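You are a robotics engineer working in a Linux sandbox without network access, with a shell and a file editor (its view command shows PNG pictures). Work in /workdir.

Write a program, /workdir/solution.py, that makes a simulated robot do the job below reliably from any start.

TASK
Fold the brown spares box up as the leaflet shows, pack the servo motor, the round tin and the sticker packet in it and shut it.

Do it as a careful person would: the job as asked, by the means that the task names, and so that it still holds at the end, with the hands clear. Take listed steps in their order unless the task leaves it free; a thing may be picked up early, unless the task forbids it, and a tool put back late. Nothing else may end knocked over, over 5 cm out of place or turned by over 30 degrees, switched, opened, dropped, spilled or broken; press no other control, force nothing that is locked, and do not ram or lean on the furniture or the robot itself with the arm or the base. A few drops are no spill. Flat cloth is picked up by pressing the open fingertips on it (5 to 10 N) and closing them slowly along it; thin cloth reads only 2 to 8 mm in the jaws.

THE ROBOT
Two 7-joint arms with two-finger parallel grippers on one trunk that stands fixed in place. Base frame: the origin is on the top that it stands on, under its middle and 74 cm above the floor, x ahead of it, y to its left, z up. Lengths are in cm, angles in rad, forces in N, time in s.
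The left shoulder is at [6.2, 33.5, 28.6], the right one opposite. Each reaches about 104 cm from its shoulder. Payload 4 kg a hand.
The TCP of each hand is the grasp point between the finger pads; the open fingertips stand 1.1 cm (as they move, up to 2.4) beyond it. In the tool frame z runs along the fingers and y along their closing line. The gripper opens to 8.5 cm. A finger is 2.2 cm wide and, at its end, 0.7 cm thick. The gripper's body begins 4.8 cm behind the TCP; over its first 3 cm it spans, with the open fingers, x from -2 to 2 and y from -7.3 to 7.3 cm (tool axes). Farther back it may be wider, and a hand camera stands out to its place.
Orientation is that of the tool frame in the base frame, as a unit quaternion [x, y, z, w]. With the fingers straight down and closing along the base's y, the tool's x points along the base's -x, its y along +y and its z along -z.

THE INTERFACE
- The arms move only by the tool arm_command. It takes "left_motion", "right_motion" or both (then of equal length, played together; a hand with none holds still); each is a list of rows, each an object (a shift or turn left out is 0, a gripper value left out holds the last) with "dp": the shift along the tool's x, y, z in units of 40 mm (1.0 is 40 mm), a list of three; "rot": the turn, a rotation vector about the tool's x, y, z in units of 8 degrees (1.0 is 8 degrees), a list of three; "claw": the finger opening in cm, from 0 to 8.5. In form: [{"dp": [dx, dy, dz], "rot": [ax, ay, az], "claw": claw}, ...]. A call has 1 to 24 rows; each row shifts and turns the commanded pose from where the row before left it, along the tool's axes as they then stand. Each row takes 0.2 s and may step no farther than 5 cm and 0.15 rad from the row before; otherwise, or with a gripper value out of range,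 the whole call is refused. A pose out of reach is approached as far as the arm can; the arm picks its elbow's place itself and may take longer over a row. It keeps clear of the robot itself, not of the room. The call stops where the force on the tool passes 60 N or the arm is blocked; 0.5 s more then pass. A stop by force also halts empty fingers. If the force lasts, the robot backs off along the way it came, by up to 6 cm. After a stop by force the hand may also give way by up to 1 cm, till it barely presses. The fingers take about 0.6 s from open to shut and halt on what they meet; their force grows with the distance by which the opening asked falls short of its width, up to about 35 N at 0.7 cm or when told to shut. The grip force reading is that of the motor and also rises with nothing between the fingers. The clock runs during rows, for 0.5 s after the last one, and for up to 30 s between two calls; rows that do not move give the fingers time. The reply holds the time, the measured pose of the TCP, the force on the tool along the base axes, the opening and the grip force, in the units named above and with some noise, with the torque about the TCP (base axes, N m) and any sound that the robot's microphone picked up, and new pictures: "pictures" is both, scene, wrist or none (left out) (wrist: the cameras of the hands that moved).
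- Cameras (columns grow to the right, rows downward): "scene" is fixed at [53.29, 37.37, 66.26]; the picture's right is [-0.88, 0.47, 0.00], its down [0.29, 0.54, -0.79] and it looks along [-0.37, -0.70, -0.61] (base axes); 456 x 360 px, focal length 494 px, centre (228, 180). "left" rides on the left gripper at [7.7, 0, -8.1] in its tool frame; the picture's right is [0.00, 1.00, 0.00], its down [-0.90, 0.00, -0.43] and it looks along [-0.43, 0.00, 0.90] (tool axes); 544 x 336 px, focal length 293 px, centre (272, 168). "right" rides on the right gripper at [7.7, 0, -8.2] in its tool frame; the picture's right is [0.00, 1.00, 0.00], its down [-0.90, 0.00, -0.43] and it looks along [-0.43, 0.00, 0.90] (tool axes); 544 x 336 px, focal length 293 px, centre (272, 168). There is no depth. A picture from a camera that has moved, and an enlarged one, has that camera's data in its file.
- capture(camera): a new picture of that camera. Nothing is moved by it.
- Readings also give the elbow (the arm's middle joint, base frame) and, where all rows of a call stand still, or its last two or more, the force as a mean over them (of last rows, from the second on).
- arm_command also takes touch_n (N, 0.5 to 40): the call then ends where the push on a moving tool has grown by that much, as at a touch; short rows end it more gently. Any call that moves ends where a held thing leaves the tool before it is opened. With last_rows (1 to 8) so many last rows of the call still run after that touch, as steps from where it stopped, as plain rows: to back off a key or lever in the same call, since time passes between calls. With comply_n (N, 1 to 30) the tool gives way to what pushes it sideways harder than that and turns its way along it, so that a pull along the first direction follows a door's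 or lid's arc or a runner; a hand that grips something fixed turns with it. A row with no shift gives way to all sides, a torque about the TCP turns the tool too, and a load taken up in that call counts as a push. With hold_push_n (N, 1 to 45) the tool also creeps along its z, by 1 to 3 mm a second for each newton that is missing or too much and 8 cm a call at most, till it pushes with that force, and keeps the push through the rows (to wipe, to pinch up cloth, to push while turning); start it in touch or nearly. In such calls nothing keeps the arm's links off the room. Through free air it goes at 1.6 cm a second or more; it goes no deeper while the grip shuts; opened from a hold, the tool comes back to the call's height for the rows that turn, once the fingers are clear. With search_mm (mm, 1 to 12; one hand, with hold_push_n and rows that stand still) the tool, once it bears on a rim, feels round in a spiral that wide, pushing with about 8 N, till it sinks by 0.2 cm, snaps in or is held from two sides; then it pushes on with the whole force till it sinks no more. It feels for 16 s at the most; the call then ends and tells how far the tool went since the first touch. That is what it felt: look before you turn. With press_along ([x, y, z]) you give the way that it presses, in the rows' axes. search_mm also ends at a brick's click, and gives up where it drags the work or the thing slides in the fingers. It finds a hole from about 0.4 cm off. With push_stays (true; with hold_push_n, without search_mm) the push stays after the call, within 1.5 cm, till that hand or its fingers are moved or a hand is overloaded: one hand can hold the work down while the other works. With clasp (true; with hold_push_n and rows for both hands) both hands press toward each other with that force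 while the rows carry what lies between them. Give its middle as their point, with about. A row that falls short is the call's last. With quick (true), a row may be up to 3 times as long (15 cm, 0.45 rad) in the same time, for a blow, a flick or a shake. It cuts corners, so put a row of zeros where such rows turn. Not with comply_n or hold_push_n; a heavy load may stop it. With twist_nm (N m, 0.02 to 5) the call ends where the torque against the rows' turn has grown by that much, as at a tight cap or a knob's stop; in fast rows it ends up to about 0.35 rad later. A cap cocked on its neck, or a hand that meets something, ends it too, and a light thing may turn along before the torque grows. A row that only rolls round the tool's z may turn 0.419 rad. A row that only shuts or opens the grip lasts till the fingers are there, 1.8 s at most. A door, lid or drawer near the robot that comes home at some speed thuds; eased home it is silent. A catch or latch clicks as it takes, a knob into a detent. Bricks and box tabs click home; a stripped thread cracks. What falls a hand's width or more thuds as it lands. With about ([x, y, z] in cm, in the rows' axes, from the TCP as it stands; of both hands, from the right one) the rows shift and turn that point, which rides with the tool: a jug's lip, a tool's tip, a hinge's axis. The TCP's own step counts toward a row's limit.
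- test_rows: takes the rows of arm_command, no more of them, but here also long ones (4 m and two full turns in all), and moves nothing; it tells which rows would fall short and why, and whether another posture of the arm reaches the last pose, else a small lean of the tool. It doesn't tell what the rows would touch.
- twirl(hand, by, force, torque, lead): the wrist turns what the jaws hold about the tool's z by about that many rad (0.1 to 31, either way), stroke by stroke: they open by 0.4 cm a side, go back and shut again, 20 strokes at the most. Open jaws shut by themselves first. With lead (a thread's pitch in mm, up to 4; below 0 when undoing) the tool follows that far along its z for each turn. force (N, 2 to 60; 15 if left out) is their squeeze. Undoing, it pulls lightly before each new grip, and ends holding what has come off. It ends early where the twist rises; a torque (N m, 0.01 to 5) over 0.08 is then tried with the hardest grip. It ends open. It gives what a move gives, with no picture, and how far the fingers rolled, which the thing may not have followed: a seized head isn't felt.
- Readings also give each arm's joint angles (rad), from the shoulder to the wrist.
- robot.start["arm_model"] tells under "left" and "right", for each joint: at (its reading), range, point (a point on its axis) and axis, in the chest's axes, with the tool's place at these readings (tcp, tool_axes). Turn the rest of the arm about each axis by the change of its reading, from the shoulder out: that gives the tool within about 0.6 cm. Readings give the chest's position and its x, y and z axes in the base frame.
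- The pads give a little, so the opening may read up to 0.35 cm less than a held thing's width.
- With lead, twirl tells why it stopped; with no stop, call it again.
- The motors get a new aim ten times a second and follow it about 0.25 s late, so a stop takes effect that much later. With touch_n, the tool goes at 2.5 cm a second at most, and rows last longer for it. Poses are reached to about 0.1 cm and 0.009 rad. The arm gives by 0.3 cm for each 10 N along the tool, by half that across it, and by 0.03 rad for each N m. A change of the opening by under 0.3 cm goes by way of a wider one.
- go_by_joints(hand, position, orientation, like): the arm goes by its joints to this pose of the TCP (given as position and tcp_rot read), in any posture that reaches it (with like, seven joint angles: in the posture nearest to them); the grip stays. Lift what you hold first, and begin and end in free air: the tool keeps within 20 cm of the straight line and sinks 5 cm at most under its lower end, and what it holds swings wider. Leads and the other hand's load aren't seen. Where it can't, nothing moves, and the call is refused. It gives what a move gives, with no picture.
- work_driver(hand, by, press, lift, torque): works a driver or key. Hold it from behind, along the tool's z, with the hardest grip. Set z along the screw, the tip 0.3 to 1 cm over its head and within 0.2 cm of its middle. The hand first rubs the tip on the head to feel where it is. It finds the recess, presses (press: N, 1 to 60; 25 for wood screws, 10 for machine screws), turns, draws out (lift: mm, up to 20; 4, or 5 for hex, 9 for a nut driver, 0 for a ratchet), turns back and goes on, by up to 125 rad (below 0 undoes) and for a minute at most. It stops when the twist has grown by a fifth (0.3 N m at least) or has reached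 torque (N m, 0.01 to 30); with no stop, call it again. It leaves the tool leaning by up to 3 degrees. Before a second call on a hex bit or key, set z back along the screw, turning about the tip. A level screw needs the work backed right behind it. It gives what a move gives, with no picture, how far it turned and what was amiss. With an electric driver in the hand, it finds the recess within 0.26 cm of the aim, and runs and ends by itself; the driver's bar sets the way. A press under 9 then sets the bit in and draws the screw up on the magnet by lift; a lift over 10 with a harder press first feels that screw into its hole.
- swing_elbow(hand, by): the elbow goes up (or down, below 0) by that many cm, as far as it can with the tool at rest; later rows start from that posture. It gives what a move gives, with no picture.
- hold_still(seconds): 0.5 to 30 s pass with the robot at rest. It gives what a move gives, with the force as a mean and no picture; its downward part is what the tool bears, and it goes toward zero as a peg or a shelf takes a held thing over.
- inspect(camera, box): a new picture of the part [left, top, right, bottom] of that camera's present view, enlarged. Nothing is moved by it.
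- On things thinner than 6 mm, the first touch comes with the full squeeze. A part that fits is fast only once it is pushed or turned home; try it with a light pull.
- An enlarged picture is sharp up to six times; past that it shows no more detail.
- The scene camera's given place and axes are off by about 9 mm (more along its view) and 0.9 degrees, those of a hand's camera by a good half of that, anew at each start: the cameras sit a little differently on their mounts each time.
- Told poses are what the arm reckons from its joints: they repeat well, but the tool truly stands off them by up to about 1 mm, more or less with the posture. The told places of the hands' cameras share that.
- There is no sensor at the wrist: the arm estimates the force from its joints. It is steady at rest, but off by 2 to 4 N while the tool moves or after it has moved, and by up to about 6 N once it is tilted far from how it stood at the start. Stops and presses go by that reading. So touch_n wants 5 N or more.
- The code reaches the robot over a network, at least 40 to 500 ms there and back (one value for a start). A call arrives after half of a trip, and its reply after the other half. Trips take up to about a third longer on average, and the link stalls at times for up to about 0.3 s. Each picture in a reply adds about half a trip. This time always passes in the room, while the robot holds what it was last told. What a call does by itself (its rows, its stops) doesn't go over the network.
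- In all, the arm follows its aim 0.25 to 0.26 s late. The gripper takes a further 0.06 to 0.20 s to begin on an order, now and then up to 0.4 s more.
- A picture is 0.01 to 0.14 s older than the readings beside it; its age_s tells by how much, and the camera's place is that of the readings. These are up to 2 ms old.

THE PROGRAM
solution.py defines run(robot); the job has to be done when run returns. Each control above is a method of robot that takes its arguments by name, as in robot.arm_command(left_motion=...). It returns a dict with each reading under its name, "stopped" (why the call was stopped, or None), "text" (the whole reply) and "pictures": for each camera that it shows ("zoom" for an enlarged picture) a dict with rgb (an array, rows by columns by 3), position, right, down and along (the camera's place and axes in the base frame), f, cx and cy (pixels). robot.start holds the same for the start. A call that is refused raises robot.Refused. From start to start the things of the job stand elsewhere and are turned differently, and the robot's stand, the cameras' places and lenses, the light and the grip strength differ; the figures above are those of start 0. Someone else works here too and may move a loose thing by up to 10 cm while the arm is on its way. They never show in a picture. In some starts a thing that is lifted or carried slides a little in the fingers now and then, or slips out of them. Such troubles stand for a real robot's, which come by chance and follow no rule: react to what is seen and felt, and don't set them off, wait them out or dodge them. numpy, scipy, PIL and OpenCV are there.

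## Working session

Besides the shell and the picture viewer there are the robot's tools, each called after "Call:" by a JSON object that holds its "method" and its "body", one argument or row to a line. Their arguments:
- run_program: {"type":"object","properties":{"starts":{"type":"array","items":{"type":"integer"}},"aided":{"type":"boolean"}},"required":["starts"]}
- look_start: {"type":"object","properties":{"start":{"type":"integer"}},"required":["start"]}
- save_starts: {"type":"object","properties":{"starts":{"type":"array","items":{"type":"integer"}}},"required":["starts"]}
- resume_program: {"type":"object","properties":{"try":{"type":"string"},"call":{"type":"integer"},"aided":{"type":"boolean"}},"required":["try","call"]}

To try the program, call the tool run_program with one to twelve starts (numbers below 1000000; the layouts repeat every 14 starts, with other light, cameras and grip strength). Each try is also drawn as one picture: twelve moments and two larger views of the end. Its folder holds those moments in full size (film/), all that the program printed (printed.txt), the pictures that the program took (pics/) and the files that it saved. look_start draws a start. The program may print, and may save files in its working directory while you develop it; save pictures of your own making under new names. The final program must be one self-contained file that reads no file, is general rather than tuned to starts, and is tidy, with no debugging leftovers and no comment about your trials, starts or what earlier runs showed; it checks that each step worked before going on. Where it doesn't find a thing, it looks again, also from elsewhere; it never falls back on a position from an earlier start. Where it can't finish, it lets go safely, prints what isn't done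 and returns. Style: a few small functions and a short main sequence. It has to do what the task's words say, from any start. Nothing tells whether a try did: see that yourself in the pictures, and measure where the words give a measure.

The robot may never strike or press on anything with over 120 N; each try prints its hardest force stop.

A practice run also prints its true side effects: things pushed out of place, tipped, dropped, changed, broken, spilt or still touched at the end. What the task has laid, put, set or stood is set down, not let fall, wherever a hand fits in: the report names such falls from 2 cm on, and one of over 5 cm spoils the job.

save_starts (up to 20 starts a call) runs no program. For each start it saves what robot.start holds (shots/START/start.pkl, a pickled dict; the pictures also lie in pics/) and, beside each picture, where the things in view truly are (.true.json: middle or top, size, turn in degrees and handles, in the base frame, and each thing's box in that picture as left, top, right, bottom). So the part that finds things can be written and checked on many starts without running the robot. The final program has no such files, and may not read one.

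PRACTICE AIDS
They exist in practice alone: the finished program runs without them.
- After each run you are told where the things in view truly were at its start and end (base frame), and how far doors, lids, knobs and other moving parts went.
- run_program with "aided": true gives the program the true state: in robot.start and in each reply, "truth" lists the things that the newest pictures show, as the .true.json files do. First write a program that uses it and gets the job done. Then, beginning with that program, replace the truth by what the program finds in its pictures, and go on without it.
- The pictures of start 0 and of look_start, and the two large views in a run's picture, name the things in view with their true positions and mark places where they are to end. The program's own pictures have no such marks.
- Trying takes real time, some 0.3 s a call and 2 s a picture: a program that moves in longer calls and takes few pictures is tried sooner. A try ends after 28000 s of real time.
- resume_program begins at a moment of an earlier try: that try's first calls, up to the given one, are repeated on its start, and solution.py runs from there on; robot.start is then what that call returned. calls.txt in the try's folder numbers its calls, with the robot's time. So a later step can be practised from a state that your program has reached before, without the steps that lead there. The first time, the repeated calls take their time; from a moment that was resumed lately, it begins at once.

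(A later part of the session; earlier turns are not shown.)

```bash
cd /workdir; ls; wc -l src/*.py; cat dev/mk.sh; cat dev/logs.sh; cat src/a_base.py src/b_arm.py
```

```text
__pycache__
dev
log.txt
pics
runs
shots
solution.py
src
start0
  110 src/a_base.py
  157 src/b_arm.py
  239 src/c_see.py
  298 src/d_fold.py
  104 src/e_pack.py
  158 src/f_main.py
   55 src/z_log.py
   30 src/z_trace.py
   17 src/z_x.py
 1168 total
#!/bin/bash
cd /workdir; cat "$@" > solution.py; python3 -m py_compile solution.py
#!/bin/bash
# logs.sh N : logs of the newest N runs
cd /workdir/runs; for d in $(ls -d [0-9]* | tail -${1:-1}); do echo "== $d"; cut -c1-${2:-220} $d/log.txt | awk '{printf "%s | ",$0}END{print ""}'; done
"""Folds the brown spares box, packs the servo motor, the tin and the sticker packet in it and shuts it.

Lengths are in cm, angles in degrees. The box frame has its origin under the middle of the box's floor,
u toward the front wall, v along that wall and z up. A name's + or - tells its side in v.
"""
from contextlib import suppress
from itertools import product
from typing import NamedTuple

import cv2
import numpy as np
from scipy.ndimage import gaussian_filter1d, map_coordinates
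from scipy.optimize import least_squares
from scipy.spatial.transform import Rotation

U, V, UP = np.eye(3)
FRONT, SIDE, WALL, LID, FLAP = 7.46, 8.09, 5.31, 14.21, 4.65
UPPER_ARM, FOREARM, HAND = 42.08, 31.44, 30.95


class Trouble(Exception):
    """A step cannot be done."""


# ---------------------------------------------------------------- geometry

def vec(*parts):
    return np.array(parts, float)


def cs(angle):
    return np.cos(np.radians(angle)), np.sin(np.radians(angle))


def level(azimuth):
    return vec(*cs(azimuth), 0)


def slope(angle):
    """The direction in the u-z plane that rises by this angle."""
    c, s = cs(angle)
    return vec(c, 0, s)


def azimuth_of(d):
    return np.degrees(np.arctan2(d[1], d[0]))


def turn(axis, angle):
    return Rotation.from_rotvec(np.radians(angle) * axis).as_matrix()


def hand_axes(camera, lean=0, toward=None):
    """Fingers down with the camera at this azimuth, then the wrist leant toward it, or toward another."""
    toward = camera if toward is None else toward
    return turn(level(toward + 90), lean) @ turn(UP, camera) @ np.diag([1.0, -1, -1])


def axes_from(x, z):
    return np.column_stack([x, np.cross(z, x), z])


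class Way(NamedTuple):
    """A waypoint: the TCP's place, the tool's axes and the opening."""
    p: np.ndarray
    R: np.ndarray
    claw: float

    def moved(self, shift):
        return self._replace(p=self.p + shift)

    def back(self, distance):
        return self.moved(-distance * self.R[:, 2])

    def above(self, height):
        return self.moved(UP * max(0, height - self.p[2]))

    def opened(self, claw):
        return self._replace(claw=claw)


def tip_way(p, R, claw=0, at=(0, 0, 0)):
    """The waypoint that puts a point of the tool, measured from between the fingertips, on p."""
    reach = 5.7 * np.sqrt(1 - (claw / 11.4 - 0.11) ** 2) - 3.305
    return Way(np.asarray(p, float) - R @ (np.asarray(at) + reach * UP), R, claw)


class Frame:
    """Where the box lies on the table."""

    def __init__(self, x, y, azimuth):
        self.pose = vec(x, y, azimuth)
        self.origin, self.azimuth, self.R = vec(x, y, 0), azimuth, turn(UP, azimuth)

    def point(self, p):
        return self.origin + self.shift(p)

    def shift(self, d):
        return np.asarray(d, float) @ self.R.T

    def local(self, p):
        return (p - self.origin) @ self.R

    def way(self, p, R, claw=0, at=(0, 0, 0)):
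        return tip_way(self.point(p), self.R @ R, claw, at)

    def tcp_way(self, p, R, claw=0):
        return Way(self.point(p), self.R @ R, claw)


# ---------------------------------------------------------------- arms

class Arm:
    """One arm with its hand and camera; aim is the pose last commanded."""

    def __init__(self, robot, name, side):
        self.robot, self.name, self.side = robot, name, side
        self.shoulder = vec(6, 33 * side, 28.58)
        self.mount = np.zeros(6)
        self.clicks = 0
        self.call("hold_still", seconds=0.5)
        self.aim = self.pose

    def call(self, control, **arguments):
        try:
            reply = getattr(self.robot, control)(**arguments)
        except self.robot.Refused as refusal:
            raise Trouble(f"a move of the {self.name} arm was refused: {refusal}") from refusal
        self.note(reply)
        return reply

    def note(self, reply):
        axes = Rotation.from_quat(reply[self.name + "_tcp_rot"]).as_matrix()
        self.pose = Way(vec(*reply[self.name + "_position"]), axes, reply[self.name + "_opening"])
        self.clicks += reply["text"].count("click")

    def settle(self):
        self.aim = self.pose.opened(self.aim.claw)

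    def posture(self, way):
        """The joint angles for a waypoint with the elbow up."""
        d = way.p - HAND * way.R[:, 2] - self.shoulder
        span = np.clip(np.linalg.norm(d), 12, UPPER_ARM + FOREARM - 0.1)
        heading = np.arctan2(d[1], d[0])
        elbow = np.arccos((span ** 2 - UPPER_ARM ** 2 - FOREARM ** 2) / (2 * UPPER_ARM * FOREARM))
        pitch = np.arctan2(np.hypot(d[0], d[1]), d[2])
        pitch -= np.arccos((UPPER_ARM ** 2 + span ** 2 - FOREARM ** 2) / (2 * UPPER_ARM * span))
        forearm = Rotation.from_euler("ZY", [heading, pitch + elbow])
        roll, bend, spin = (forearm.inv() * Rotation.from_matrix(way.R * vec(-1, -1, 1))).as_euler("ZYZ")
        return vec(-self.side * heading, pitch, 0, elbow, self.side * roll, bend, self.side * spin)

    def jump(self, way):
        """Goes by the joints through free air, which also sets the elbow up again."""
        reply = self.call("go_by_joints", hand=self.name, position=way.p.tolist(),
                          orientation=Rotation.from_matrix(way.R).as_quat().tolist(), like=self.posture(way).tolist())
        self.settle()
        if reply["stopped"]:
            raise Trouble(f"the {self.name} arm was {reply['stopped']}")

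    def run(self, ways, **options):
        """Sends one row for each waypoint. Returns why the call stopped, or None."""
        reply = self.call("arm_command", **{self.name + "_motion": rows_through(self.aim, ways)}, **options)
        self.aim = ways[-1]
        if "out of reach" in reply["text"]:
            self.settle()
            raise Trouble(f"a pose is out of the {self.name} arm's reach")
        return reply["stopped"]

    def go(self, *path, step=2.0, swing=0.12, holding=False, **options):
        """Moves through the waypoints. Returns False if a thing being held was lost on the way."""
        ways = subdivide(self.aim, path, step, swing)
        while ways:
            stopped = self.run(ways[:24], **options)
            if not stopped:
                ways = ways[24:]
                continue
            self.settle()
            if "held thing left" not in stopped:
                raise Trouble(f"a move was {stopped}")
            if holding:
                return False
            row = int(stopped.split("row ")[1].split()[0])
            ways = subdivide(self.aim, ways[row - 1:], 4.5, 0.145)
        return True

    def grip(self, claw, rows=3):
        self.go(*[self.aim.opened(claw)] * rows)
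        return self.pose.claw

    def holds_card(self):
        return 0.08 < self.pose.claw < 0.5

    def touch(self, direction, depth, force=6):
        """Feels along a direction. Returns whether it met something."""
        start = self.aim
        ways = subdivide(start, [start.moved(direction * depth)], max(0.25, depth / 23), 0.1)
        stopped = self.run(ways, touch_n=force)
        if stopped:
            self.aim = start.moved(direction * ((self.pose.p - start.p) @ direction))
        return bool(stopped)

    def press(self, force, stay=True, rows=5, along=-UP):
        self.go(*[self.aim] * rows, hold_push_n=force, push_stays=stay, press_along=(along @ self.aim.R).tolist())
        self.settle()

    def rise(self, height=16):
        self.go(self.aim.above(height), step=3)

    def enter(self, way, height=18):
        """From free air to over the waypoint and down on it."""
        self.jump(way.above(height))
        self.go(way.above(height), way, step=3)

    def let_go(self, wider=1.2):
        """Sets down what the hand carries, opens it and draws it back."""
        self.settle()
        if self.aim.claw == 0 and self.pose.claw > 1.5:
            self.touch(-UP, self.pose.p[2] - 1, 5)
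        self.grip(min(self.pose.claw + wider, 8.5))
        self.go(self.aim.back(6), self.aim.back(6).above(16))

    def wait(self, seconds):
        self.call("hold_still", seconds=seconds)

    def stand_at(self, post):
        if np.linalg.norm(self.pose.p - post.p) > 1:
            self.jump(post)
            self.grip(8.5)

    def view(self, post=None):
        """A picture from where the hand is, or from this waypoint."""
        if post:
            self.stand_at(post)
        return View(self.robot.capture(camera=self.name)["pictures"][self.name], self.mount)


def subdivide(start, path, step, swing, least=1):
    """Waypoints along the path that lie no more than step cm and swing rad apart."""
    ways = []
    for end in path:
        shift, spin = end.p - start.p, Rotation.from_matrix(start.R.T @ end.R).as_rotvec()
        count = max(least, int(np.ceil(max(np.linalg.norm(shift) / step, np.linalg.norm(spin) / swing))))
        for share in np.arange(1, count + 1) / count:
            ways.append(Way(start.p + share * shift, start.R @ Rotation.from_rotvec(share * spin).as_matrix(), end.claw))
        start = end
    return ways


def rows_through(start, ways):
    return [{"dp": ((b.p - a.p) @ a.R / 4).tolist(),
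             "rot": (Rotation.from_matrix(a.R.T @ b.R).as_rotvec(degrees=True) / 8).tolist(),
             "claw": float(np.clip(b.claw, 0, 8.5))} for a, b in zip([start] + ways, ways)]


def go_together(arms, ends):
    """Moves both hands in step, each to its waypoint."""
    count = max(len(subdivide(arm.aim, [end], 2, 0.1)) for arm, end in zip(arms, ends))
    motions = {arm.name + "_motion": rows_through(arm.aim, subdivide(arm.aim, [end], 2, 0.1, count))
               for arm, end in zip(arms, ends)}
    reply = arms[0].call("arm_command", **motions)
    for arm, end in zip(arms, ends):
        arm.note(reply)
        arm.aim = arm.pose.opened(end.claw) if reply["stopped"] else end
    if reply["stopped"] and "held thing left" not in reply["stopped"]:
        raise Trouble(f"the arms were {reply['stopped']}")
```

```bash
cd /workdir; cat src/c_see.py
```

```text
# ---------------------------------------------------------------- the card's shape

def mirrored(*half):
    return list(half) + [(r, -w) for r, w in reversed(half)]


EAR = [(0, 0.2), (5.9, 0.2), (5.9, 4.15), (4, 5.13), (0, 5.13)]
WING = [(0, 0.3), (1.7, 1.2), (3.3, 3.2), (4.6, 5.6), (4.6, 12.05), (0, 13.95)]
# name: (parent, crease's place in the parent, direction in the parent, outline as (from the crease, along it))
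PANELS = {"front wall": ("floor", (FRONT, 0), (1, 0), mirrored((0, 8.2), (WALL, 8.2))),
          "wall top": ("front wall", (WALL, 0), (1, 0), mirrored((0, 8.0), (0.49, 8.0))),
          "inner wall": ("wall top", (0.49, 0), (1, 0), mirrored((0, 7.85), (5.1, 7.6))),
          "back wall": ("floor", (-FRONT, 0), (-1, 0), mirrored((0, 8.2), (WALL, 8.2))),
          "lid": ("back wall", (WALL, 0), (1, 0), mirrored((0, 7.72), (LID, 7.72))),
          "flap": ("lid", (LID, 0), (1, 0), mirrored((0, 7.4), (FLAP, 6.1)))}
for mark, sign in (("+", 1), ("-", -1)):
    PANELS["side" + mark] = ("floor", (0, sign * SIDE), (0, sign), mirrored((0, 7.21), (WALL, 7.21)))
    PANELS["front ear" + mark] = ("side" + mark, (0, 7.21), (0, 1), EAR)
    PANELS["back ear" + mark] = ("side" + mark, (0, -7.21), (0, -1), EAR)
    PANELS["wing" + mark] = ("lid", (0, sign * 7.72), (0, sign), WING)


def panels(fold):
    """The outlines of the card's panels in the box frame, with each crease at its angle in fold."""
    frames = {"floor": (0.1 * UP, U, V, UP)}
    outlines = {"floor": vec(*[(u, v, 0.1) for u, v in mirrored((-FRONT, SIDE), (FRONT, SIDE))])}
    for name, (parent, (r, w), (ahead, aside), outline) in PANELS.items():
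        origin, out, along, inside = frames[parent]
        origin = origin + r * out + w * along
        out, along = ahead * out + aside * along, along if ahead else out
        c, s = cs(fold[name])
        out, inside = c * out + s * inside, c * inside - s * out
        frames[name] = origin, out, along, inside
        outlines[name] = origin + np.array(outline) @ np.array([out, along])
    return outlines


def dots_on(corners):
    """Weights of the corners that give dots along an outline, and the outline's direction at each."""
    unit, dots, directions = np.eye(len(corners)), [], []
    for a, b in zip(unit, np.roll(unit, -1, 0)):
        length = np.linalg.norm((b - a) @ corners)
        count = int(length / 0.7) + 1
        dots += [a + (b - a) * (k + 0.5) / count for k in range(count)]
        directions += [(b - a) / length] * count
    return np.array([dots, directions])


FLAT = dict.fromkeys(PANELS, 0.0)
DOTS = {name: dots_on(corners) for name, corners in panels(FLAT).items()}


def edge_dots(box, outlines):
    dots, directions = np.concatenate([DOTS[name] @ corners for name, corners in outlines.items()], axis=1)
    return box.point(dots), box.shift(directions)


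# ---------------------------------------------------------------- seeing

CELL = 0.125
GRID = np.dstack(np.meshgrid(np.arange(-4, 60, CELL), np.arange(-66, 66, CELL), 0.0))


class View:
    """A picture with its camera's place, corrected by the mount's error (shift and turn in the camera's axes)."""

    def __init__(self, picture, mount):
        self.picture, self.mount = picture, mount
        logs = np.log(cv2.GaussianBlur(picture["rgb"].astype(np.float32), (0, 0), 0.7) + 6)
        self.light = logs.mean(2)
        tint = logs[..., :2] - logs[..., 1:]
        greyish = (np.abs(tint).max(2) < 0.16) & (self.light > 4)
        self.red, self.yellow = np.moveaxis(tint - np.median(tint[greyish], axis=0), 2, 0)
        self.brown = np.clip(np.minimum(self.red + self.yellow, 3 * self.yellow) / 0.45, 0, 1)

    def camera(self):
        axes = np.column_stack([self.picture[name] for name in ("right", "down", "along")])
        return self.picture["position"] + axes @ self.mount[:3], axes @ turn(self.mount[3:], 1)

    def project(self, points):
        place, axes = self.camera()
        seen = (points - place) @ axes
        centre = vec(self.picture["cx"], self.picture["cy"]) - 0.5
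        return centre + self.picture["f"] * seen[..., :2] / np.maximum(seen[..., 2:], 1)

    def from_above(self, image, z, outside=0):
        """The image as it would lie on the table's grid at this height."""
        pixels = np.float32(np.clip(self.project(GRID + z * UP), -9, 9999))
        return cv2.remap(np.float32(image), pixels, None, cv2.INTER_LINEAR, borderValue=outside)

    def cover(self, box, outlines):
        """The pixels that the card would cover."""
        image = np.zeros(self.brown.shape, np.uint8)
        for corners in outlines.values():
            cv2.fillPoly(image, [np.int32(8 * self.project(box.point(corners)))], 1, shift=3)
        return image

    def across(self, dots, directions):
        """The pixels of dots on an edge, and the edge's normals there."""
        pixels = self.project(dots)
        along = self.project(dots + 0.1 * directions) - pixels
        return pixels, along[:, ::-1] * (1, -1) / (np.linalg.norm(along, axis=1, keepdims=True) + 1e-9)


def sample(image, pixels, outside=np.nan):
    return map_coordinates(image, [pixels[..., 1], pixels[..., 0]], output=float, order=1, cval=outside)


def profiles(image, pixels, normals, offsets):
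    return sample(image, pixels[:, None] + normals[:, None] * np.reshape(offsets, (-1, 1)))


def search_card(views, fold, near, spread):
    """The place, within this spread of a frame's x, y and azimuth, where the most of the card's shape falls on brown."""
    xs, ys, azimuths = (np.arange(middle - half, middle + half, step) for middle, half, step in zip(near.pose, spread, (1.5, 1.5, 6)))
    spots = np.vstack([share * corners + (1 - share) * corners.mean(0)
                       for corners in panels(fold).values() for share in (0.4, 0.9)])
    places = np.array([(x, y, 0) for x in xs for y in ys])
    scores = np.zeros((len(azimuths), len(places)))
    for view in views:
        evidence = cv2.GaussianBlur(view.brown, (0, 0), 2) - 0.35
        for row, azimuth in zip(scores, azimuths):
            row += sample(evidence, view.project(places[:, None] + spots @ turn(UP, azimuth).T), 0).sum(1)
    row, column = np.unravel_index(scores.argmax(), scores.shape)
    return Frame(*places[column, :2], azimuths[row])


def match_outline(view, box, fold, reach):
    """Pairs the dots of the card's silhouette with the nearest ends of the brown within reach pixels."""
    outlines = panels(fold)
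    pixels, normals = view.across(*edge_dots(box, outlines))
    side = profiles(view.cover(box, outlines), pixels, normals, (-3, 3)) @ (1, -1)
    normals = normals * np.sign(side)[:, None]
    offsets = np.arange(-reach - 3, reach + 3.1, 0.25)
    drop = np.nan_to_num(-4 * gaussian_filter1d(profiles(view.brown, pixels, normals, offsets), 4, order=1))
    best = (drop * np.exp(-(offsets / (2 * reach + 3)) ** 2)).argmax(1)
    rim = np.abs(side) > 0.9
    found = rim & (drop[np.arange(len(best)), best] > 0.1) & (np.abs(offsets[best]) <= reach)
    return np.flatnonzero(found), (pixels + normals * offsets[best, None])[found], normals[found], rim.sum()


def fit_card(views, box, fold, reaches, mounts=()):
    """Fits the box's place, its bent creases and these mounts to the silhouettes. Also returns the share that fits."""
    prior = np.concatenate([box.pose, list(fold.values()), *mounts])
    leeway = np.concatenate([(5, 5, 10), [3 if angle else 0.02 for angle in fold.values()], [0.15] * 6 * len(mounts)])

    def unpack(step):
        pose, angles, errors = np.split(prior + step * leeway, (3, 3 + len(fold)))
        for mount, error in zip(mounts, errors.reshape(-1, 6)):
            mount[:] = error
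        return Frame(*pose), dict(zip(fold, angles))

    def misses(step):
        place, angles = unpack(step)
        dots, _ = edge_dots(place, panels(angles))
        gaps = np.concatenate([((view.project(dots[which]) - pixels) * normals).sum(1)
                               for view, (which, pixels, normals, _) in zip(views, matches)])
        return np.concatenate([gaps / (1 + (4 * gaps / reach) ** 2) ** 0.25, step])

    step = np.zeros(len(prior))
    for reach in reaches:
        matches = [match_outline(view, *unpack(step), reach) for view in views]
        step = least_squares(misses, step, method="lm", max_nfev=6 * len(prior)).x
    place, angles = unpack(step)
    share = sum(len(match[0]) for match in matches) / max(1, sum(match[3] for match in matches))
    return place, {name: angles[name] if fold[name] else 0 for name in fold}, share


def scan_crease(views, box, fold, name):
    """The angle of a crease at which the card covers the brown best and its panel's edges lie on edges."""
    def score(angle):
        outlines = panels({**fold, name: angle})
        dots = edge_dots(box, {name: outlines[name]})
        total = 0
        for view in views:
            pixels, normals = view.across(*dots)
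            steps = np.abs(np.diff(profiles(view.light, pixels, normals, (-1.5, 0, 1.5)))).sum(1)
            total += np.nansum(np.minimum(steps / 0.3, 1)) + (view.brown[view.cover(box, outlines) > 0] - 0.5).sum() / 20
        return total

    return max(range(-24, 125, 2), key=score)


def measure_card(views, box, fold, creases):
    """Fits the card near where it is expected and measures these creases afresh."""
    box, fold, share = fit_card(views, box, fold, (16, 8, 4, 2))
    for _ in creases[:2]:
        for name in creases:
            fold[name] = scan_crease(views, box, fold, name)
        box, fold, share = fit_card(views, box, fold, (8, 4, 2))
    return box, fold, share


class Thing(NamedTuple):
    """Something to pack, as seen on the table; under a doubt of 1 the sighting is sure."""
    centre: np.ndarray
    azimuth: float
    doubt: float


def find_patch(mask, length, width):
    """The patch of a mask on the grid that is most like a rectangle of this size."""
    things = [Thing(vec(0, 0, 0), 0, np.inf)]
    for contour in cv2.findContours(np.uint8(mask), cv2.RETR_EXTERNAL, cv2.CHAIN_APPROX_SIMPLE)[0]:
        centre, sides, angle = cv2.minAreaRect(contour)
        if cv2.contourArea(contour) * CELL ** 2 > 0.2 * length * width:
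            misfit = abs(max(sides) * CELL / length - 1) + abs(min(sides) * CELL / width - 1)
            things.append(Thing(GRID[0, 0] + CELL * vec(*centre, 0), angle + 90 * (sides[0] < sides[1]), misfit / 0.3))
    return min(things, key=lambda thing: thing.doubt)


def footprint(view, mask, height):
    mask = cv2.morphologyEx(np.uint8(mask), cv2.MORPH_CLOSE, np.ones((5, 5)))
    return np.minimum(view.from_above(mask, 0), view.from_above(mask, height)) > 0.5


def find_packet(view):
    return find_patch(footprint(view, (view.red < -0.3) & (view.yellow > 0), 1.8), 5.5, 3.6)


def find_servo(view):
    """Goes by the purple label, or with more doubt by the black case."""
    purple = cv2.morphologyEx(np.uint8((view.red > 0.2) & (view.yellow < -0.35)), cv2.MORPH_CLOSE, np.ones((5, 5)))
    label = find_patch(view.from_above(purple, 2) > 0.5, 3.2, 2.1)
    case = find_patch(footprint(view, (view.light < np.median(view.light) - 0.7) & (view.brown < 0.4), 2), 4.8, 3.8)
    return label if label.doubt < 2.5 else case._replace(doubt=1.5 + case.doubt)


def find_tin(view):
    """Looks for a disc of the tin's size that is paler than what lies all round it."""
    tint = np.hypot(view.red, view.yellow)
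    light, pale = (view.from_above(image, 2, np.nan) for image in (view.light, view.light - 2 * np.maximum(tint - 0.1, 0)))

    def shifted(image, radius, azimuth):
        return np.roll(image, np.int32(np.round(-radius / CELL * level(azimuth)[1::-1])), (0, 1))

    steps = [np.clip(shifted(pale, 1.6, azimuth) - shifted(light, 2.4, azimuth), -0.3, 0.3) for azimuth in range(0, 360, 15)]
    score = cv2.GaussianBlur(np.nan_to_num(np.mean(steps, 0) + np.min(steps, 0)), (0, 0), 1.5)
    return Thing(GRID[np.unravel_index(score.argmax(), score.shape)], 0, (0.22 / max(score.max(), 1e-6)) ** 2)
```

```bash
cd /workdir; cat src/d_fold.py
```

```text
# ---------------------------------------------------------------- folding the tray

def hold_down(arm, box, u, v, camera, lean, toward=None):
    """Presses the card on the table with the shut fingers till the hand is moved again."""
    R = hand_axes(camera, lean, toward)
    lowest = -np.sign(R[2].round(2)) * vec(1.1, 0.7, 0)
    arm.enter(box.way((u, v, 1.3), R, 0, lowest))
    if not arm.touch(-UP, 2):
        raise Trouble("no table under the hand that holds the card down")
    arm.press(16)


def pinch(arm, what):
    arm.grip(0)
    if not arm.holds_card():
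        raise Trouble(f"the {arm.name} hand did not get hold of {what}")


def drag_card(arm, box, goal, flat):
    """Slides the card toward the goal under the open fingertips, as near its middle as the stand allows."""
    places = [(u, 8.2, 1) for u in (-10, -4.5, -2, 2)] if flat else [(-2, 0, 1), (3, 0, 1)]
    at = next((place for place in places if box.point(place)[0] > 19), places[-1])
    arm.enter(box.way(at, hand_axes(0), 7.5))
    arm.touch(-UP, 2)
    arm.press(9, stay=False, rows=3)
    end = Way(arm.aim.p + 1.08 * (goal.point(at) - box.point(at)),
              turn(UP, 1.05 * (goal.azimuth - box.azimuth)) @ arm.aim.R, 7.5)
    arm.go(end, step=1.5, swing=0.05, hold_push_n=9)
    arm.settle()
    arm.rise()


def peel_side(arm, box):
    """Feels for the side's edge on the table and lifts it by friction along its arc."""
    out = arm.side * V
    arm.enter(box.way(out * (SIDE + WALL + 0.9) + UP, hand_axes(90 * arm.side), 0, (-1.1, 0, 0)))
    arm.touch(-UP, 2, 5)
    if not arm.touch(box.shift(-out), 2):
        return arm.rise()
    arc = []
    for angle in np.linspace(0, 62, 9):
        (c, s), bite = cs(angle), np.interp(angle, (0, 60), (0.55, 0.3))
        arc.append(arm.pose.opened(0).moved(box.shift(out * ((WALL - bite) * c - WALL) + UP * (WALL - bite / 2) * s)))
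    arm.go(*arc, step=0.8)


def fold_side(arm, holder, box, angle_now):
    """Folds the side on this arm's hand well past upright, so that it springs back to upright."""
    def at(v, z, lean):
        return box.way((0, arm.side * (SIDE + v), z), hand_axes(90 * arm.side, lean), 0, (-1.1, 0, 0))

    hold_down(holder, box, 0, 4 * holder.side, 90 * holder.side, 20)
    if angle_now < 22:
        peel_side(arm, box)
    else:
        arm.enter(at(6.5, 6, 10))
    over = [at(4.3 * c + 0.1 * s, 0.1 + 4.3 * s - 0.1 * c, 8) for c, s in map(cs, (105, 120, 130, 140, 148))]
    arm.go(at(5.8, 4.7, 10), at(5.8, 1.7, 32), step=1.5)
    arm.go(at(3, 1.9, 32), at(1.5, 2.9, 25), at(0.1, 3.8, 15), *over, step=0.8)
    arm.wait(20)
    arm.go(over[1], at(0.1, 3.8, 15), at(3, 4.5, 10), at(3, 14, 10), step=1.5)
    holder.rise()


def sweep_ear(arm, box, end, side, camera, lean=0):
    """Sweeps an ear (end: 1 front, -1 back) round its upright crease with one finger of the open hand."""
    across, along = vec(-0.766, -0.643), vec(0.643, -0.766)
    path = []
    for angle, radius, claw in ((-31, 5.3, 8.5), (-15, 5.3, 8), (0, 5.3, 7), (16, 5.3, 5.5), (33, 5.3, 4), (50, 5.3, 4), (70, 3.9, 4),
                                (90, 4.4, 4), (108, 4.6, 4), (125, 4.6, 4), (140, 4.6, 4), (150, 4.6, 4), (160, 4.6, 4)):
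        c, s = cs(angle)
        p = vec(7.21, 8.2) + radius * vec(c, -s) + 0.1 * vec(s, c) + (1.1 if angle > 50 else -1.1) * along
        p += across * (claw / 2 + (0.7 if angle > 140 else 0))
        R = hand_axes(camera, lean * np.interp(angle, (33, 50, 70), (1, 0.65, 0)))
        path.append(box.way((end * p[0], side * p[1], 0.7), R, claw))
    arm.enter(path[0], 15)
    arm.go(*path[1:], step=1.2)
    arm.wait(6)
    arm.go(*path[-2:5:-1])
    arm.rise()


def fold_back_ear(arm, holder, box):
    hold_down(holder, box, 7, 1.5 * holder.side, 20 * holder.side, 32)
    sweep_ear(arm, box, -1, arm.side, -90 - 40 * arm.side, 0 if arm.side > 0 else 16)
    holder.rise()


def fold_front_ear(left, right, box, side):
    hold_down(left, box, -10.5, 0, 180, 20, 160)
    sweep_ear(right, box, 1, side, -50 * side)
    left.rise()


def straighten_sides(arms, box):
    """Pushes the sides, which the sweeps have splayed, upright from both hands at once."""
    def beside(arm, v):
        return box.way((1.5, arm.side * v, 4), hand_axes(90 * arm.side, 20), 0, (-1.1, 0, 0))

    for arm in arms:
        arm.enter(beside(arm, 11))
    go_together(arms, [beside(arm, 9) for arm in arms])
    go_together(arms, [beside(arm, 8) for arm in arms])
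    arms[0].wait(2)
    go_together(arms, [beside(arm, 11) for arm in arms])
    go_together(arms, [beside(arm, 13).above(16) for arm in arms])


def crease_front(arm, holder, box):
    """Takes the inner wall from the side, where it overhangs the table, and creases it and the front wall."""
    def fork(wall, curl, aside=45, tilt=0, claw=0, depth=2.6, gap=0):
        out, (c, s) = slope(wall + curl), cs(aside)
        R = turn(out, -tilt) @ axes_from(-out * s - V * c, V * s - out * c)
        under = -np.sign(R[:, 1] @ slope(wall + curl + 90))
        edge = vec(FRONT, -7.7, 0.1) + WALL * slope(wall) + 0.49 * slope(wall + curl / 4) + (3.4 if aside > 65 else 4) * out
        return box.way(edge, R, claw, (0, under * (claw / 2 - gap), -depth))

    hold_down(holder, box, -4.5, 0.5, 180, 14, 150)
    arm.enter(fork(0, 0, 85, 36, 4.5, -2, 1.5))
    arm.go(fork(0, 0, 85, 36, 4.5, 2.3, 1), fork(10, 4, 85, 30, 3.5, 2.3, 0.1), fork(22, 8, 72, 26, 3, 2.3, 0.1),
           fork(32, 12, 60, 15, 2, 2.3, 0.1), fork(32, 22, 48, 0, 1.2, gap=0.4), step=1, swing=0.1)
    pinch(arm, "the inner wall")
    arm.go(*[fork(wall, curl) for wall, curl in ((30, 45), (28, 65), (27, 82), (27, 100))], step=1, swing=0.1)
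    arm.wait(3)
    arm.go(*[fork(wall, curl) for wall, curl in ((42, 76), (60, 56), (76, 44))], step=1, swing=0.1)
    arm.go(fork(60, 45, claw=2.5, gap=1.2), fork(45, 45, claw=3.5, gap=1.7), fork(45, 45, claw=3.5, depth=-4, gap=1.7),
           step=1, swing=0.1)
    arm.rise(18)
    holder.rise()


def tuck_front(arm, holder, box):
    """The front finger sets the front wall upright while the rear one rolls the inner wall down over the ears."""
    def jaw(u, z, claw=4.5):
        return box.way((u + claw / 2, -2, z), hand_axes(-90, 25), claw)

    hold_down(holder, box, -4.5, 0.5, 180, 14, 150)
    arm.enter(jaw(15, 7.6))
    arm.go(jaw(12.5, 8), jaw(10, 8.7), jaw(8.5, 8.7), jaw(7.1, 8.4), jaw(6.1, 7.95), jaw(5.5, 7.3), jaw(5.2, 6.3),
           jaw(4.9, 5.5), jaw(4.3, 5.2), jaw(3.5, 5.1), jaw(3.9, 4.5, 4), jaw(4.4, 3.8, 3.5), jaw(5, 3.1, 2.9),
           jaw(5.7, 2.5, 2), jaw(6.3, 2.1, 1.3), jaw(7.4, 2.1, 0), step=0.6)
    if not 0.3 < arm.grip(0) < 1:
        raise Trouble("the inner wall did not roll over the ears")
    holder.rise()


def seat_front(left, right, box):
    """Presses the wall's top down, while the right hand eases and renews its pinch, till the tabs click home."""
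    left.enter(box.way((7.2, 4.5, 7.2), hand_axes(0)))
    left.touch(-UP, 3, 5)
    for force, claw in ((18, 0.8), (25, 0.9), (32, 1.2), (40, 0.9), (40, 1.4)):
        right.grip(claw, 1)
        left.press(force)
        right.grip(0.6, 2)
        if left.clicks + right.clicks:
            break
    else:
        raise Trouble("the front wall's tabs did not click home")
    left.rise()
    right.grip(3)
    right.rise()


def lock_front(left, right, box):
    left.clicks = right.clicks = 0
    tuck_front(right, left, box)
    seat_front(left, right, box)


# ---------------------------------------------------------------- folding the lid

def lid_point(wall, lid, r, v=0, inward=0):
    """The point r along the lid, with the back wall and the lid folded by these angles."""
    return (vec(-FRONT, v, 0.1) + WALL * slope(180 - wall) + r * slope(180 - wall - lid)
            + inward * slope(90 - wall - lid))


def lid_grip(arm, box, claw, lift=0, forward=0):
    """The waypoint for pinching the upright lid from above, across the flap's crease."""
    return box.way((forward - FRONT, 4 * arm.side, 18.2 + lift), hand_axes(90 * arm.side, 27)).opened(claw)


def raise_back_wall(left, right, box, wall_now):
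    """Tips the tray on its front edge, takes the lid with the right hand and lowers the tray in front of it."""
    def lift(tilt):
        return 2 * FRONT * cs(tilt)[1]

    def tipped(tilt, claw=0):
        R = turn(V, tilt)
        p = vec(-FRONT, 0, lift(tilt) + 0.02 * min(tilt, 10)) + R @ vec(FRONT + 2, 8.1, 4.3)
        return box.tcp_way(p, R @ hand_axes(180, 18), claw)

    def catch(lean, claw, deeper=0):
        c, s = cs(lean)
        return lid_grip(right, box, claw, lift(68) + 18.2 * (s - 1) + 0.15 - deeper, -18.2 * c)

    right.jump(box.tcp_way((-5, -20, 36), hand_axes(-90, 27)))
    left.enter(tipped(0, 3.5))
    pinch(left, "the side")
    left.go(*map(tipped, (10, 20, 35, 50, 68)), step=1.5, swing=0.1)
    leans = 90 + (wall_now - 23.5) * vec(1, 0.55, 0.13)
    right.go(catch(leans[0], 8.5, 0.7).back(9))
    right.go(catch(leans[0], 8.5, 0.7), catch(leans[1], 6, 0.5), catch(leans[2], 3), catch(90, 1.5), step=1.5)
    right.grip(0)
    tilt = 68
    while tilt > 26 and right.holds_card():
        tilt -= 8.6
        go_together((left, right), (tipped(tilt), lid_grip(right, box, 0, lift(tilt) + 0.35)))
    if not right.holds_card():
        right.let_go(7)
        pinch(left, "the side")
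        left.go(*map(tipped, np.linspace(tilt, 0, 6)), step=1.5, swing=0.1)
        raise Trouble("the lid did not stay in the right hand")
    left.grip(3.5)
    left.go(left.aim.back(6), left.aim.moved(box.shift((6, 8, 14))))
    right.go(lid_grip(right, box, 0), step=1)


def fold_wing(arm, box):
    """Sweeps the wing on this arm's side far inward, while the other hand holds the lid upright."""
    path = []
    for angle, radius in ((-35, 4.2), (0, 3.7), (25, 3.7), (50, 3.7), (75, 3.8), (90, 3.9), (105, 2.8), (120, 3.6),
                          (138, 3.7), (163, 3.7)):
        c, s = cs(angle)
        u, v = radius * s - 0.1 * c + (1.1 if angle > 90 else -1.1), radius * c + 0.1 * s + 0.45
        path.append(box.way((u - FRONT, arm.side * (7.72 + v), 14), hand_axes(0, 45, 75 * arm.side)))
    arm.jump(path[0].moved(box.shift((14, 9 * arm.side, 10))))
    arm.go(path[0].moved(box.shift((0, 7 * arm.side, 3))), path[0], step=3)
    arm.go(*path[1:], step=1)
    arm.wait(8)
    arm.go(path[-1].moved(box.shift((4, 0, 0))), path[-1].moved(box.shift((10, 8 * arm.side, 8))))


def hand_lid_over(giver, taker, box):
    grip = lid_grip(taker, box, 3)
    taker.jump(grip.back(11).moved(box.shift(4 * taker.side * V)))
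    taker.go(grip.back(11), grip)
    pinch(taker, "the lid")
    giver.grip(2.5)
    giver.go(giver.aim.back(10), giver.aim.back(10).moved(box.shift((8, 6 * giver.side, 0))))


def fold_flap(left, right, box):
    """With the flap in the left hand, lays the lid back and bends the flap forward."""
    def flap(wall, angle, claw=0):
        out, (c, s) = slope(180 - wall - angle), cs(np.interp(angle, (0, 60), (22, 27)))
        return box.way(lid_point(wall, 0, LID, 2) + 1.5 * out, axes_from(V * c - out * s, -out * c - V * s)).opened(claw)

    hold_down(right, box, 2, -1, 0, 20, -40)
    left.grip(1.2)
    left.go(lid_grip(left, box, 1.2), flap(90, 0, 1.2), step=1)
    pinch(left, "the flap")
    left.go(*[flap(*angles) for angles in ((80, 15), (70, 32), (62, 50), (54, 66), (44, 82), (37, 95), (32, 105))],
            step=1.5, swing=0.1)
    left.wait(4)
    left.go(flap(32, 85), flap(32, 65), step=1.5)
    left.grip(3)
    left.go(left.aim.back(8), left.aim.back(8).moved(box.shift((0, 3, 5))), step=1.5)
    right.rise()


def corner_way(box, p, pitch=0, claw=8.5, aside=0):
    """The left hand astride the lid and its flap, with the rear pad's lower corner on p."""
    R = turn(V, pitch) @ hand_axes(90, 20 + 15 * aside)
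    return box.way(p + (2.3 + 3 * aside) * V, R, claw, (1.1, -np.sign(R[0, 1]) * claw / 2, 0))


def shut_lid(left, right, box, wall_now):
    """Swings the lid over against the right hand, then tucks the flap in against that hand set behind the box."""
    def on_lid(rise, short=3.4):
        return lid_point(90, 90 - rise, LID - short, 0, -0.1)

    def tuck(rise, flap):
        span = lid_point(90, 90 - rise, LID) + 3 * slope(rise - flap) + 0.1 * slope(rise - flap + 90) - on_lid(rise)
        return corner_way(box, on_lid(rise), np.degrees(np.arctan2(-span[2], span[0])), np.linalg.norm(span))

    front_stop = box.way((7.7, 0, 2.5), hand_axes(0, 45), 7.5, (-1.1, 0, 0))
    right.enter(front_stop.moved(box.shift(2 * U)), 14)
    right.go(front_stop, step=1)
    left.enter(corner_way(box, lid_point(wall_now, 0, 14.3) - vec(2, 0, 2.2), aside=1), 24)
    left.go(*[corner_way(box, lid_point(wall, 0, 14.3) - vec(0.1, 0, 2.1), aside=np.interp(wall, (66, 90), (1, 0.2)))
              for wall in np.linspace(wall_now, 90, 7)], step=1)
    left.go(*[corner_way(box, on_lid(*place)) for place in ((82, 2.4), (72, 2.7), (60, 3.1), (50, 3.4))], step=1)
    right.go(front_stop.moved(box.shift((4, -4, 0))), front_stop.moved(box.shift((4, -20, 10))))
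    left.go(corner_way(box, on_lid(40), 5), corner_way(box, on_lid(32), 8), step=1)
    back_stop = box.way((-7.7, -1.5, 3.2), hand_axes(180), 7.5, (-1.1, 0, 0))
    right.jump(back_stop.moved(box.shift((0, -13, 14))))
    right.go(*[back_stop.moved(box.shift(d)) for d in ((-2, -6, 7), (-2, 0, 0), (0, 0, 0))])
    left.go(corner_way(box, on_lid(25), 8, 7), *[tuck(*angles) for angles in (
        (25, 70), (25, 85), (25, 97), (25, 108), (21, 108), (17, 106), (13, 100))], step=0.7, swing=0.06)
    left.grip(5.2)
    left.go(*[corner_way(box, on_lid(rise), pitch, 5.2) for rise, pitch in ((13, 10), (13, 0), (6, -4), (0, -6))],
            step=0.7, swing=0.06)
    left.wait(3)
    left.rise()
    right.go(back_stop.moved(box.shift((-2, 0, 0))), back_stop.moved(box.shift((-1, -6, 12))))
```

```bash
cd /workdir; cat src/e_pack.py src/f_main.py
```

```text
# ---------------------------------------------------------------- packing

class Kind(NamedTuple):
    """How a thing is found, its length and width, and its place in the box."""
    find: object
    length: float
    width: float
    slot: tuple


KINDS = {"servo motor": Kind(find_servo, 5.4, 4.2, (-3.3, -2.8)),
         "round tin": Kind(find_tin, 4.3, 4.3, (2.8, 0)),
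         "sticker packet": Kind(find_packet, 5.5, 3.6, (-3.3, 2.8))}
LOOKOUTS = [Way(vec(*place), hand_axes(*angles), 8.5) for place, angles in (
    ((38, -32, 26), (0,)), ((30, -44, 26), (90, 20, -90)), ((28, -47, 24), (0, 12)), ((37, -27, 24), (-90,)))]


def find_thing(arm, name):
    """Looks for a thing from where the hand is and then from elsewhere. Returns it and the view that shows it."""
    sightings = []
    for post in (None, *LOOKOUTS):
        view = arm.view(post)
        sightings.append((KINDS[name].find(view), view))
        if sightings[-1][0].doubt < 1:
            break
    thing, view = min(sightings, key=lambda sighting: sighting[0].doubt)
    if thing.doubt > 2.7:
        raise Trouble(f"the {name} is nowhere to be seen")
    return thing, view


def rim(kind, thing):
    """Points round the top edge of a thing."""
    points = np.array([level(azimuth) for azimuth in range(0, 360, 30)])
    if kind.length > kind.width:
        points = np.clip(1.9 * points, -1, 1)
    return thing.centre + 2 * UP + points * vec(kind.length, kind.width, 0) / 2 @ turn(UP, thing.azimuth).T


def obstacles_round(name, view, box, fold):
    """Points on the card and round the other things in view."""
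    others = [(kind, kind.find(view)) for other, kind in KINDS.items() if other != name]
    return np.vstack([edge_dots(box, panels(fold))[0], *[rim(kind, thing) for kind, thing in others if thing.doubt < 2]])


def clearance(way, obstacles):
    """How near fingers, knuckles and camera come to an obstacle when the hand goes straight down on the waypoint."""
    balls = [(x, side * (way.claw / 2 + 0.35), 1, 0.45) for x in (-0.7, 0.7) for side in (-1, 1)]
    balls = vec(*balls, (0, 5, -5.5, 2), (0, -5, -5.5, 2), (7.8, 0, -8.8, 2.5))
    gaps = (way.p + balls[:, :3] @ way.R.T)[:, None] - obstacles
    gaps[..., 2] = np.maximum(gaps[..., 2], 0)
    return (np.linalg.norm(gaps, axis=2) - balls[:, 3:]).min()


def choose_grasp(arm, kind, thing, obstacles):
    """The best grasp that is clear and in reach, its azimuth and whether the hand then also fits into the box."""
    grasps = []
    for twist, lean in product(range(0, 360, 90 if kind.length > kind.width else 20), range(0, 45, 5)):
        azimuth, (c, s), width = thing.azimuth + twist, cs(lean), kind.length if twist % 180 else kind.width
        askew = abs((azimuth - azimuth_of(thing.centre - arm.shoulder) + 180) % 360 - 180)
        way = tip_way(thing.centre + UP * (0.35 + 1.1 * s) - 0.6 * s / c * level(azimuth), hand_axes(azimuth, lean), width)
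        way, fits = way.opened(width + 2.2), lean <= 15 and width == kind.width
        if askew < 110 and np.linalg.norm(way.p - HAND * way.R[:, 2] - arm.shoulder) > 26:
            grasps.append((min(clearance(way, obstacles), 0.8) + 0.4 * fits - lean / 60 - askew / 600, way, azimuth, fits))
    if not grasps:
        raise Trouble("a thing to pack lies out of reach")
    return max(grasps, key=lambda grasp: grasp[0])[1:]


def take(arm, kind, thing, way):
    """Checks from close above that the thing is still there, feels down and grips. Returns whether it has it."""
    arm.enter(way.moved(7 * UP).opened(8.5), 20)
    nearer = kind.find(arm.view())
    if nearer.doubt > 2 * max(thing.doubt, 1) or np.linalg.norm(nearer.centre - thing.centre) > 1.2:
        return False
    arm.go(way.moved(nearer.centre - thing.centre + 5 * UP))
    return not arm.touch(-UP, 5, 8) and arm.grip(0) > 1.5


def free_spot(box, obstacles):
    spots = [box.point((u, v, 0)) for u in (0, -4, 3) for v in (-20, -17)]
    return max(spots, key=lambda spot: min(np.linalg.norm(obstacles - spot, axis=1).min(), 7))


def pack(arm, name, box, fold):
    """Puts a thing in the box, clear of where wings and flap come down, if need be by way of a spot beside the box."""
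    kind = KINDS[name]
    for _ in range(10):
        thing, view = find_thing(arm, name)
        reach = box.local(rim(kind, thing))
        if -8 < reach[:, 0].min() and reach[:, 0].max() < 6.2 and np.abs(reach[:, 1]).max() < 7:
            return
        obstacles = obstacles_round(name, view, box, fold)
        way, azimuth, fits = choose_grasp(arm, kind, thing, obstacles)
        if take(arm, kind, thing, way):
            goal, heading = (box.point((*kind.slot, 0.2)), box.azimuth) if fits else (free_spot(box, obstacles), 0)
            height = 7.5 if fits or np.abs(reach[:, :2]).max() < 10 else 3
            R = turn(UP, heading - azimuth)
            end = Way(goal + R @ (way.p - thing.centre), R @ way.R, 0)
            arm.go(arm.aim.moved(height * UP), end.moved(height * UP), end.moved(2 * UP), holding=True)
        arm.let_go()
    raise Trouble(f"the {name} could not be put in the box")


# ---------------------------------------------------------------- the job

WORK = Frame(34.8, -16.3, 0)
SPREAD = (13, 13, 36)


def posts(arm):
    """Where a hand's camera sees the box: from its own side, from the front and from the other side."""
    return [WORK.tcp_way((u, v * arm.side, z), hand_axes(camera * arm.side, lean), 8.5)
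            for u, v, z, camera, lean in ((-4, 18, 28, 90, 15), (8, 4, 26, 0, 5), (-4, -3, 28, -90, 0))]


class Job:
    """What is known of the box: where it lies and how far each crease is folded."""

    def __init__(self, robot):
        self.left, self.right = self.arms = Arm(robot, "left", 1), Arm(robot, "right", -1)
        self.fold = dict(FLAT)
        views = [View(picture, np.zeros(6)) for picture in robot.start["pictures"].values()]
        self.box = search_card(views, self.fold, Frame(30, 0, 0), (20, 48, 84))

    def views(self, count):
        """Pictures by both hands from so many of their posts, or with none from where they are."""
        if not count:
            return [arm.view() for arm in self.arms]
        for arm in self.arms[::-1]:
            with suppress(Trouble):
                arm.stand_at(posts(arm)[0])
        return [arm.view(post) for arm in self.arms for post in posts(arm)[count - 1::-1]]

    def look(self, creases=(), guesses=({},), holding=False):
        """Finds the box, near its last place or farther off, in one of the guessed shapes, and measures these creases."""
        for count in (0, 0) if holding else (1, 3):
            views, fits = self.views(count), []
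            for guess, moved in product(guesses, (False, True)):
                fold = {**self.fold, **guess}
                near = search_card(views, fold, self.box, SPREAD) if moved else self.box
                fits.append(measure_card(views, near, fold, creases))
                if fits[-1][2] > 0.82:
                    break
            box, fold, share = max(fits, key=lambda fit: fit[2])
            if share > 0.6:
                self.box, self.fold = box, fold
                return
        raise Trouble("the box is not seen in the shape that it should have")

    def calibrate(self):
        """Learns from the flat card how the hands' cameras sit on their mounts."""
        views = self.views(3)
        near = fit_card(views, search_card(views, self.fold, self.box, SPREAD), self.fold, (20, 10))[0]
        self.box, _, share = fit_card(views, near, self.fold, (10, 6, 3, 2, 2), [arm.mount for arm in self.arms])
        if share < 0.6:
            raise Trouble("the flat box is not seen clearly")

    def place(self, leeway):
        """Slides the card to where both hands reach it and its inner wall overhangs the table."""
        for _ in range(6):
            if np.all(np.abs(self.box.pose - WORK.pose) < leeway):
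                return
            drag_card(self.left, self.box, WORK, not any(self.fold.values()))
            self.box = WORK
            self.look()
        raise Trouble("the box would not slide to where both hands reach it")

    def step(self, name, action, wanted, also=(), tries=3, holding=False):
        """Does the action till each crease in wanted is seen within its range. Also tells other creases' new angles."""
        for _ in range(tries):
            if tries > 1 and not holding:
                self.place((1.5, 2.5, 5))
            before, trouble = dict(self.fold), None
            try:
                action()
            except Trouble as error:
                if holding:
                    raise
                trouble = error
                self.let_go()
            expected = dict(also, **{crease: np.mean(span) for crease, span in wanted.items()})
            self.look(list(wanted), (before, expected) if trouble else (expected, before), holding)
            if not trouble and all(low <= self.fold[crease] <= high for crease, (low, high) in wanted.items()):
                return
        raise trouble or Trouble(f"{name} would not fold")

    def let_go(self):
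        """Frees both hands, a shut one that may be holding the card down last."""
        for arm in sorted(self.arms, key=lambda arm: -arm.pose.claw):
            with suppress(Trouble):
                arm.let_go(4)


def lay_out(job):
    if np.linalg.norm(job.box.origin - WORK.origin) > 28:
        raise Trouble("the flat box lies too far from where both hands can fold it")
    job.calibrate()
    job.place((0.8, 0.8, 2.5))
    job.calibrate()


def fold_tray(job):
    left, right = job.arms
    for name, action, wanted in (
            ("the left side", lambda: fold_side(left, right, job.box, job.fold["side+"]), {"side+": (72, 104)}),
            ("the right side", lambda: fold_side(right, left, job.box, job.fold["side-"]), {"side-": (72, 104)}),
            ("the left back ear", lambda: fold_back_ear(left, right, job.box), {"side+": (60, 98), "back ear+": (78, 110)}),
            ("the right back ear", lambda: fold_back_ear(right, left, job.box), {"side-": (60, 98), "back ear-": (78, 110)}),
            ("the left front ear", lambda: fold_front_ear(left, right, job.box, 1), {"front ear+": (78, 110)}),
            ("the right front ear", lambda: fold_front_ear(left, right, job.box, -1), {"front ear-": (78, 110)}),
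            ("the sides", lambda: straighten_sides(job.arms, job.box), {"side+": (81, 97), "side-": (81, 97)}),
            ("the front wall", lambda: crease_front(right, left, job.box), {"front wall": (20, 52), "inner wall": (25, 75)})):
        job.step(name, action, wanted)
    job.step("the inner wall", lambda: lock_front(left, right, job.box), {"front wall": (80, 102)},
             {"wall top": 90, "inner wall": 90, "side+": 90, "side-": 90}, tries=1)


def crease_lid(job):
    """Raises the back wall and, with the lid held upright, folds the wings and then the flap."""
    (left, right), box = job.arms, job.box
    raise_back_wall(left, right, box, job.fold["back wall"])
    job.box = Frame(*box.point(1.1 * U)[:2], box.azimuth)
    job.look(["back wall"], [{"back wall": 77, "lid": 13}], holding=True)
    for arm, holder, wing in ((left, right, "wing+"), (right, left, "wing-")):
        pinch(holder, "the lid")
        job.step(f"the {arm.name} wing", lambda: fold_wing(arm, box), {wing: (80, 112)}, holding=True)
        if arm is left:
            hand_lid_over(right, left, box)
    fold_flap(left, right, job.box)


def fold_lid(job):
    job.step("the lid", lambda: crease_lid(job),
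             {"back wall": (15, 49), "wing+": (78, 114), "wing-": (78, 114), "flap": (40, 80)}, {"lid": 0}, tries=4)


def fill_box(job):
    for name in KINDS:
        pack(job.right, name, job.box, job.fold)


def shut_box(job):
    job.look(["back wall"])
    job.step("the lid", lambda: shut_lid(job.left, job.right, job.box, job.fold["back wall"]),
             {"back wall": (80, 100), "lid": (80, 100)}, {"flap": 88}, tries=1)
    if job.fold["back wall"] + job.fold["lid"] < 175:
        raise Trouble("the lid stands ajar")


def run(robot):
    job = Job(robot)
    stages = {"laying the card out": lay_out, "folding the tray": fold_tray, "folding the lid": fold_lid,
              "packing": fill_box, "shutting the box": shut_box}
    for done, stage in enumerate(stages.values()):
        try:
            stage(job)
        except Trouble as trouble:
            job.let_go()
            print(f"Not done: {', '.join(list(stages)[done:])} ({trouble}).")
            return
    print("The box is folded, packed and shut.")
```

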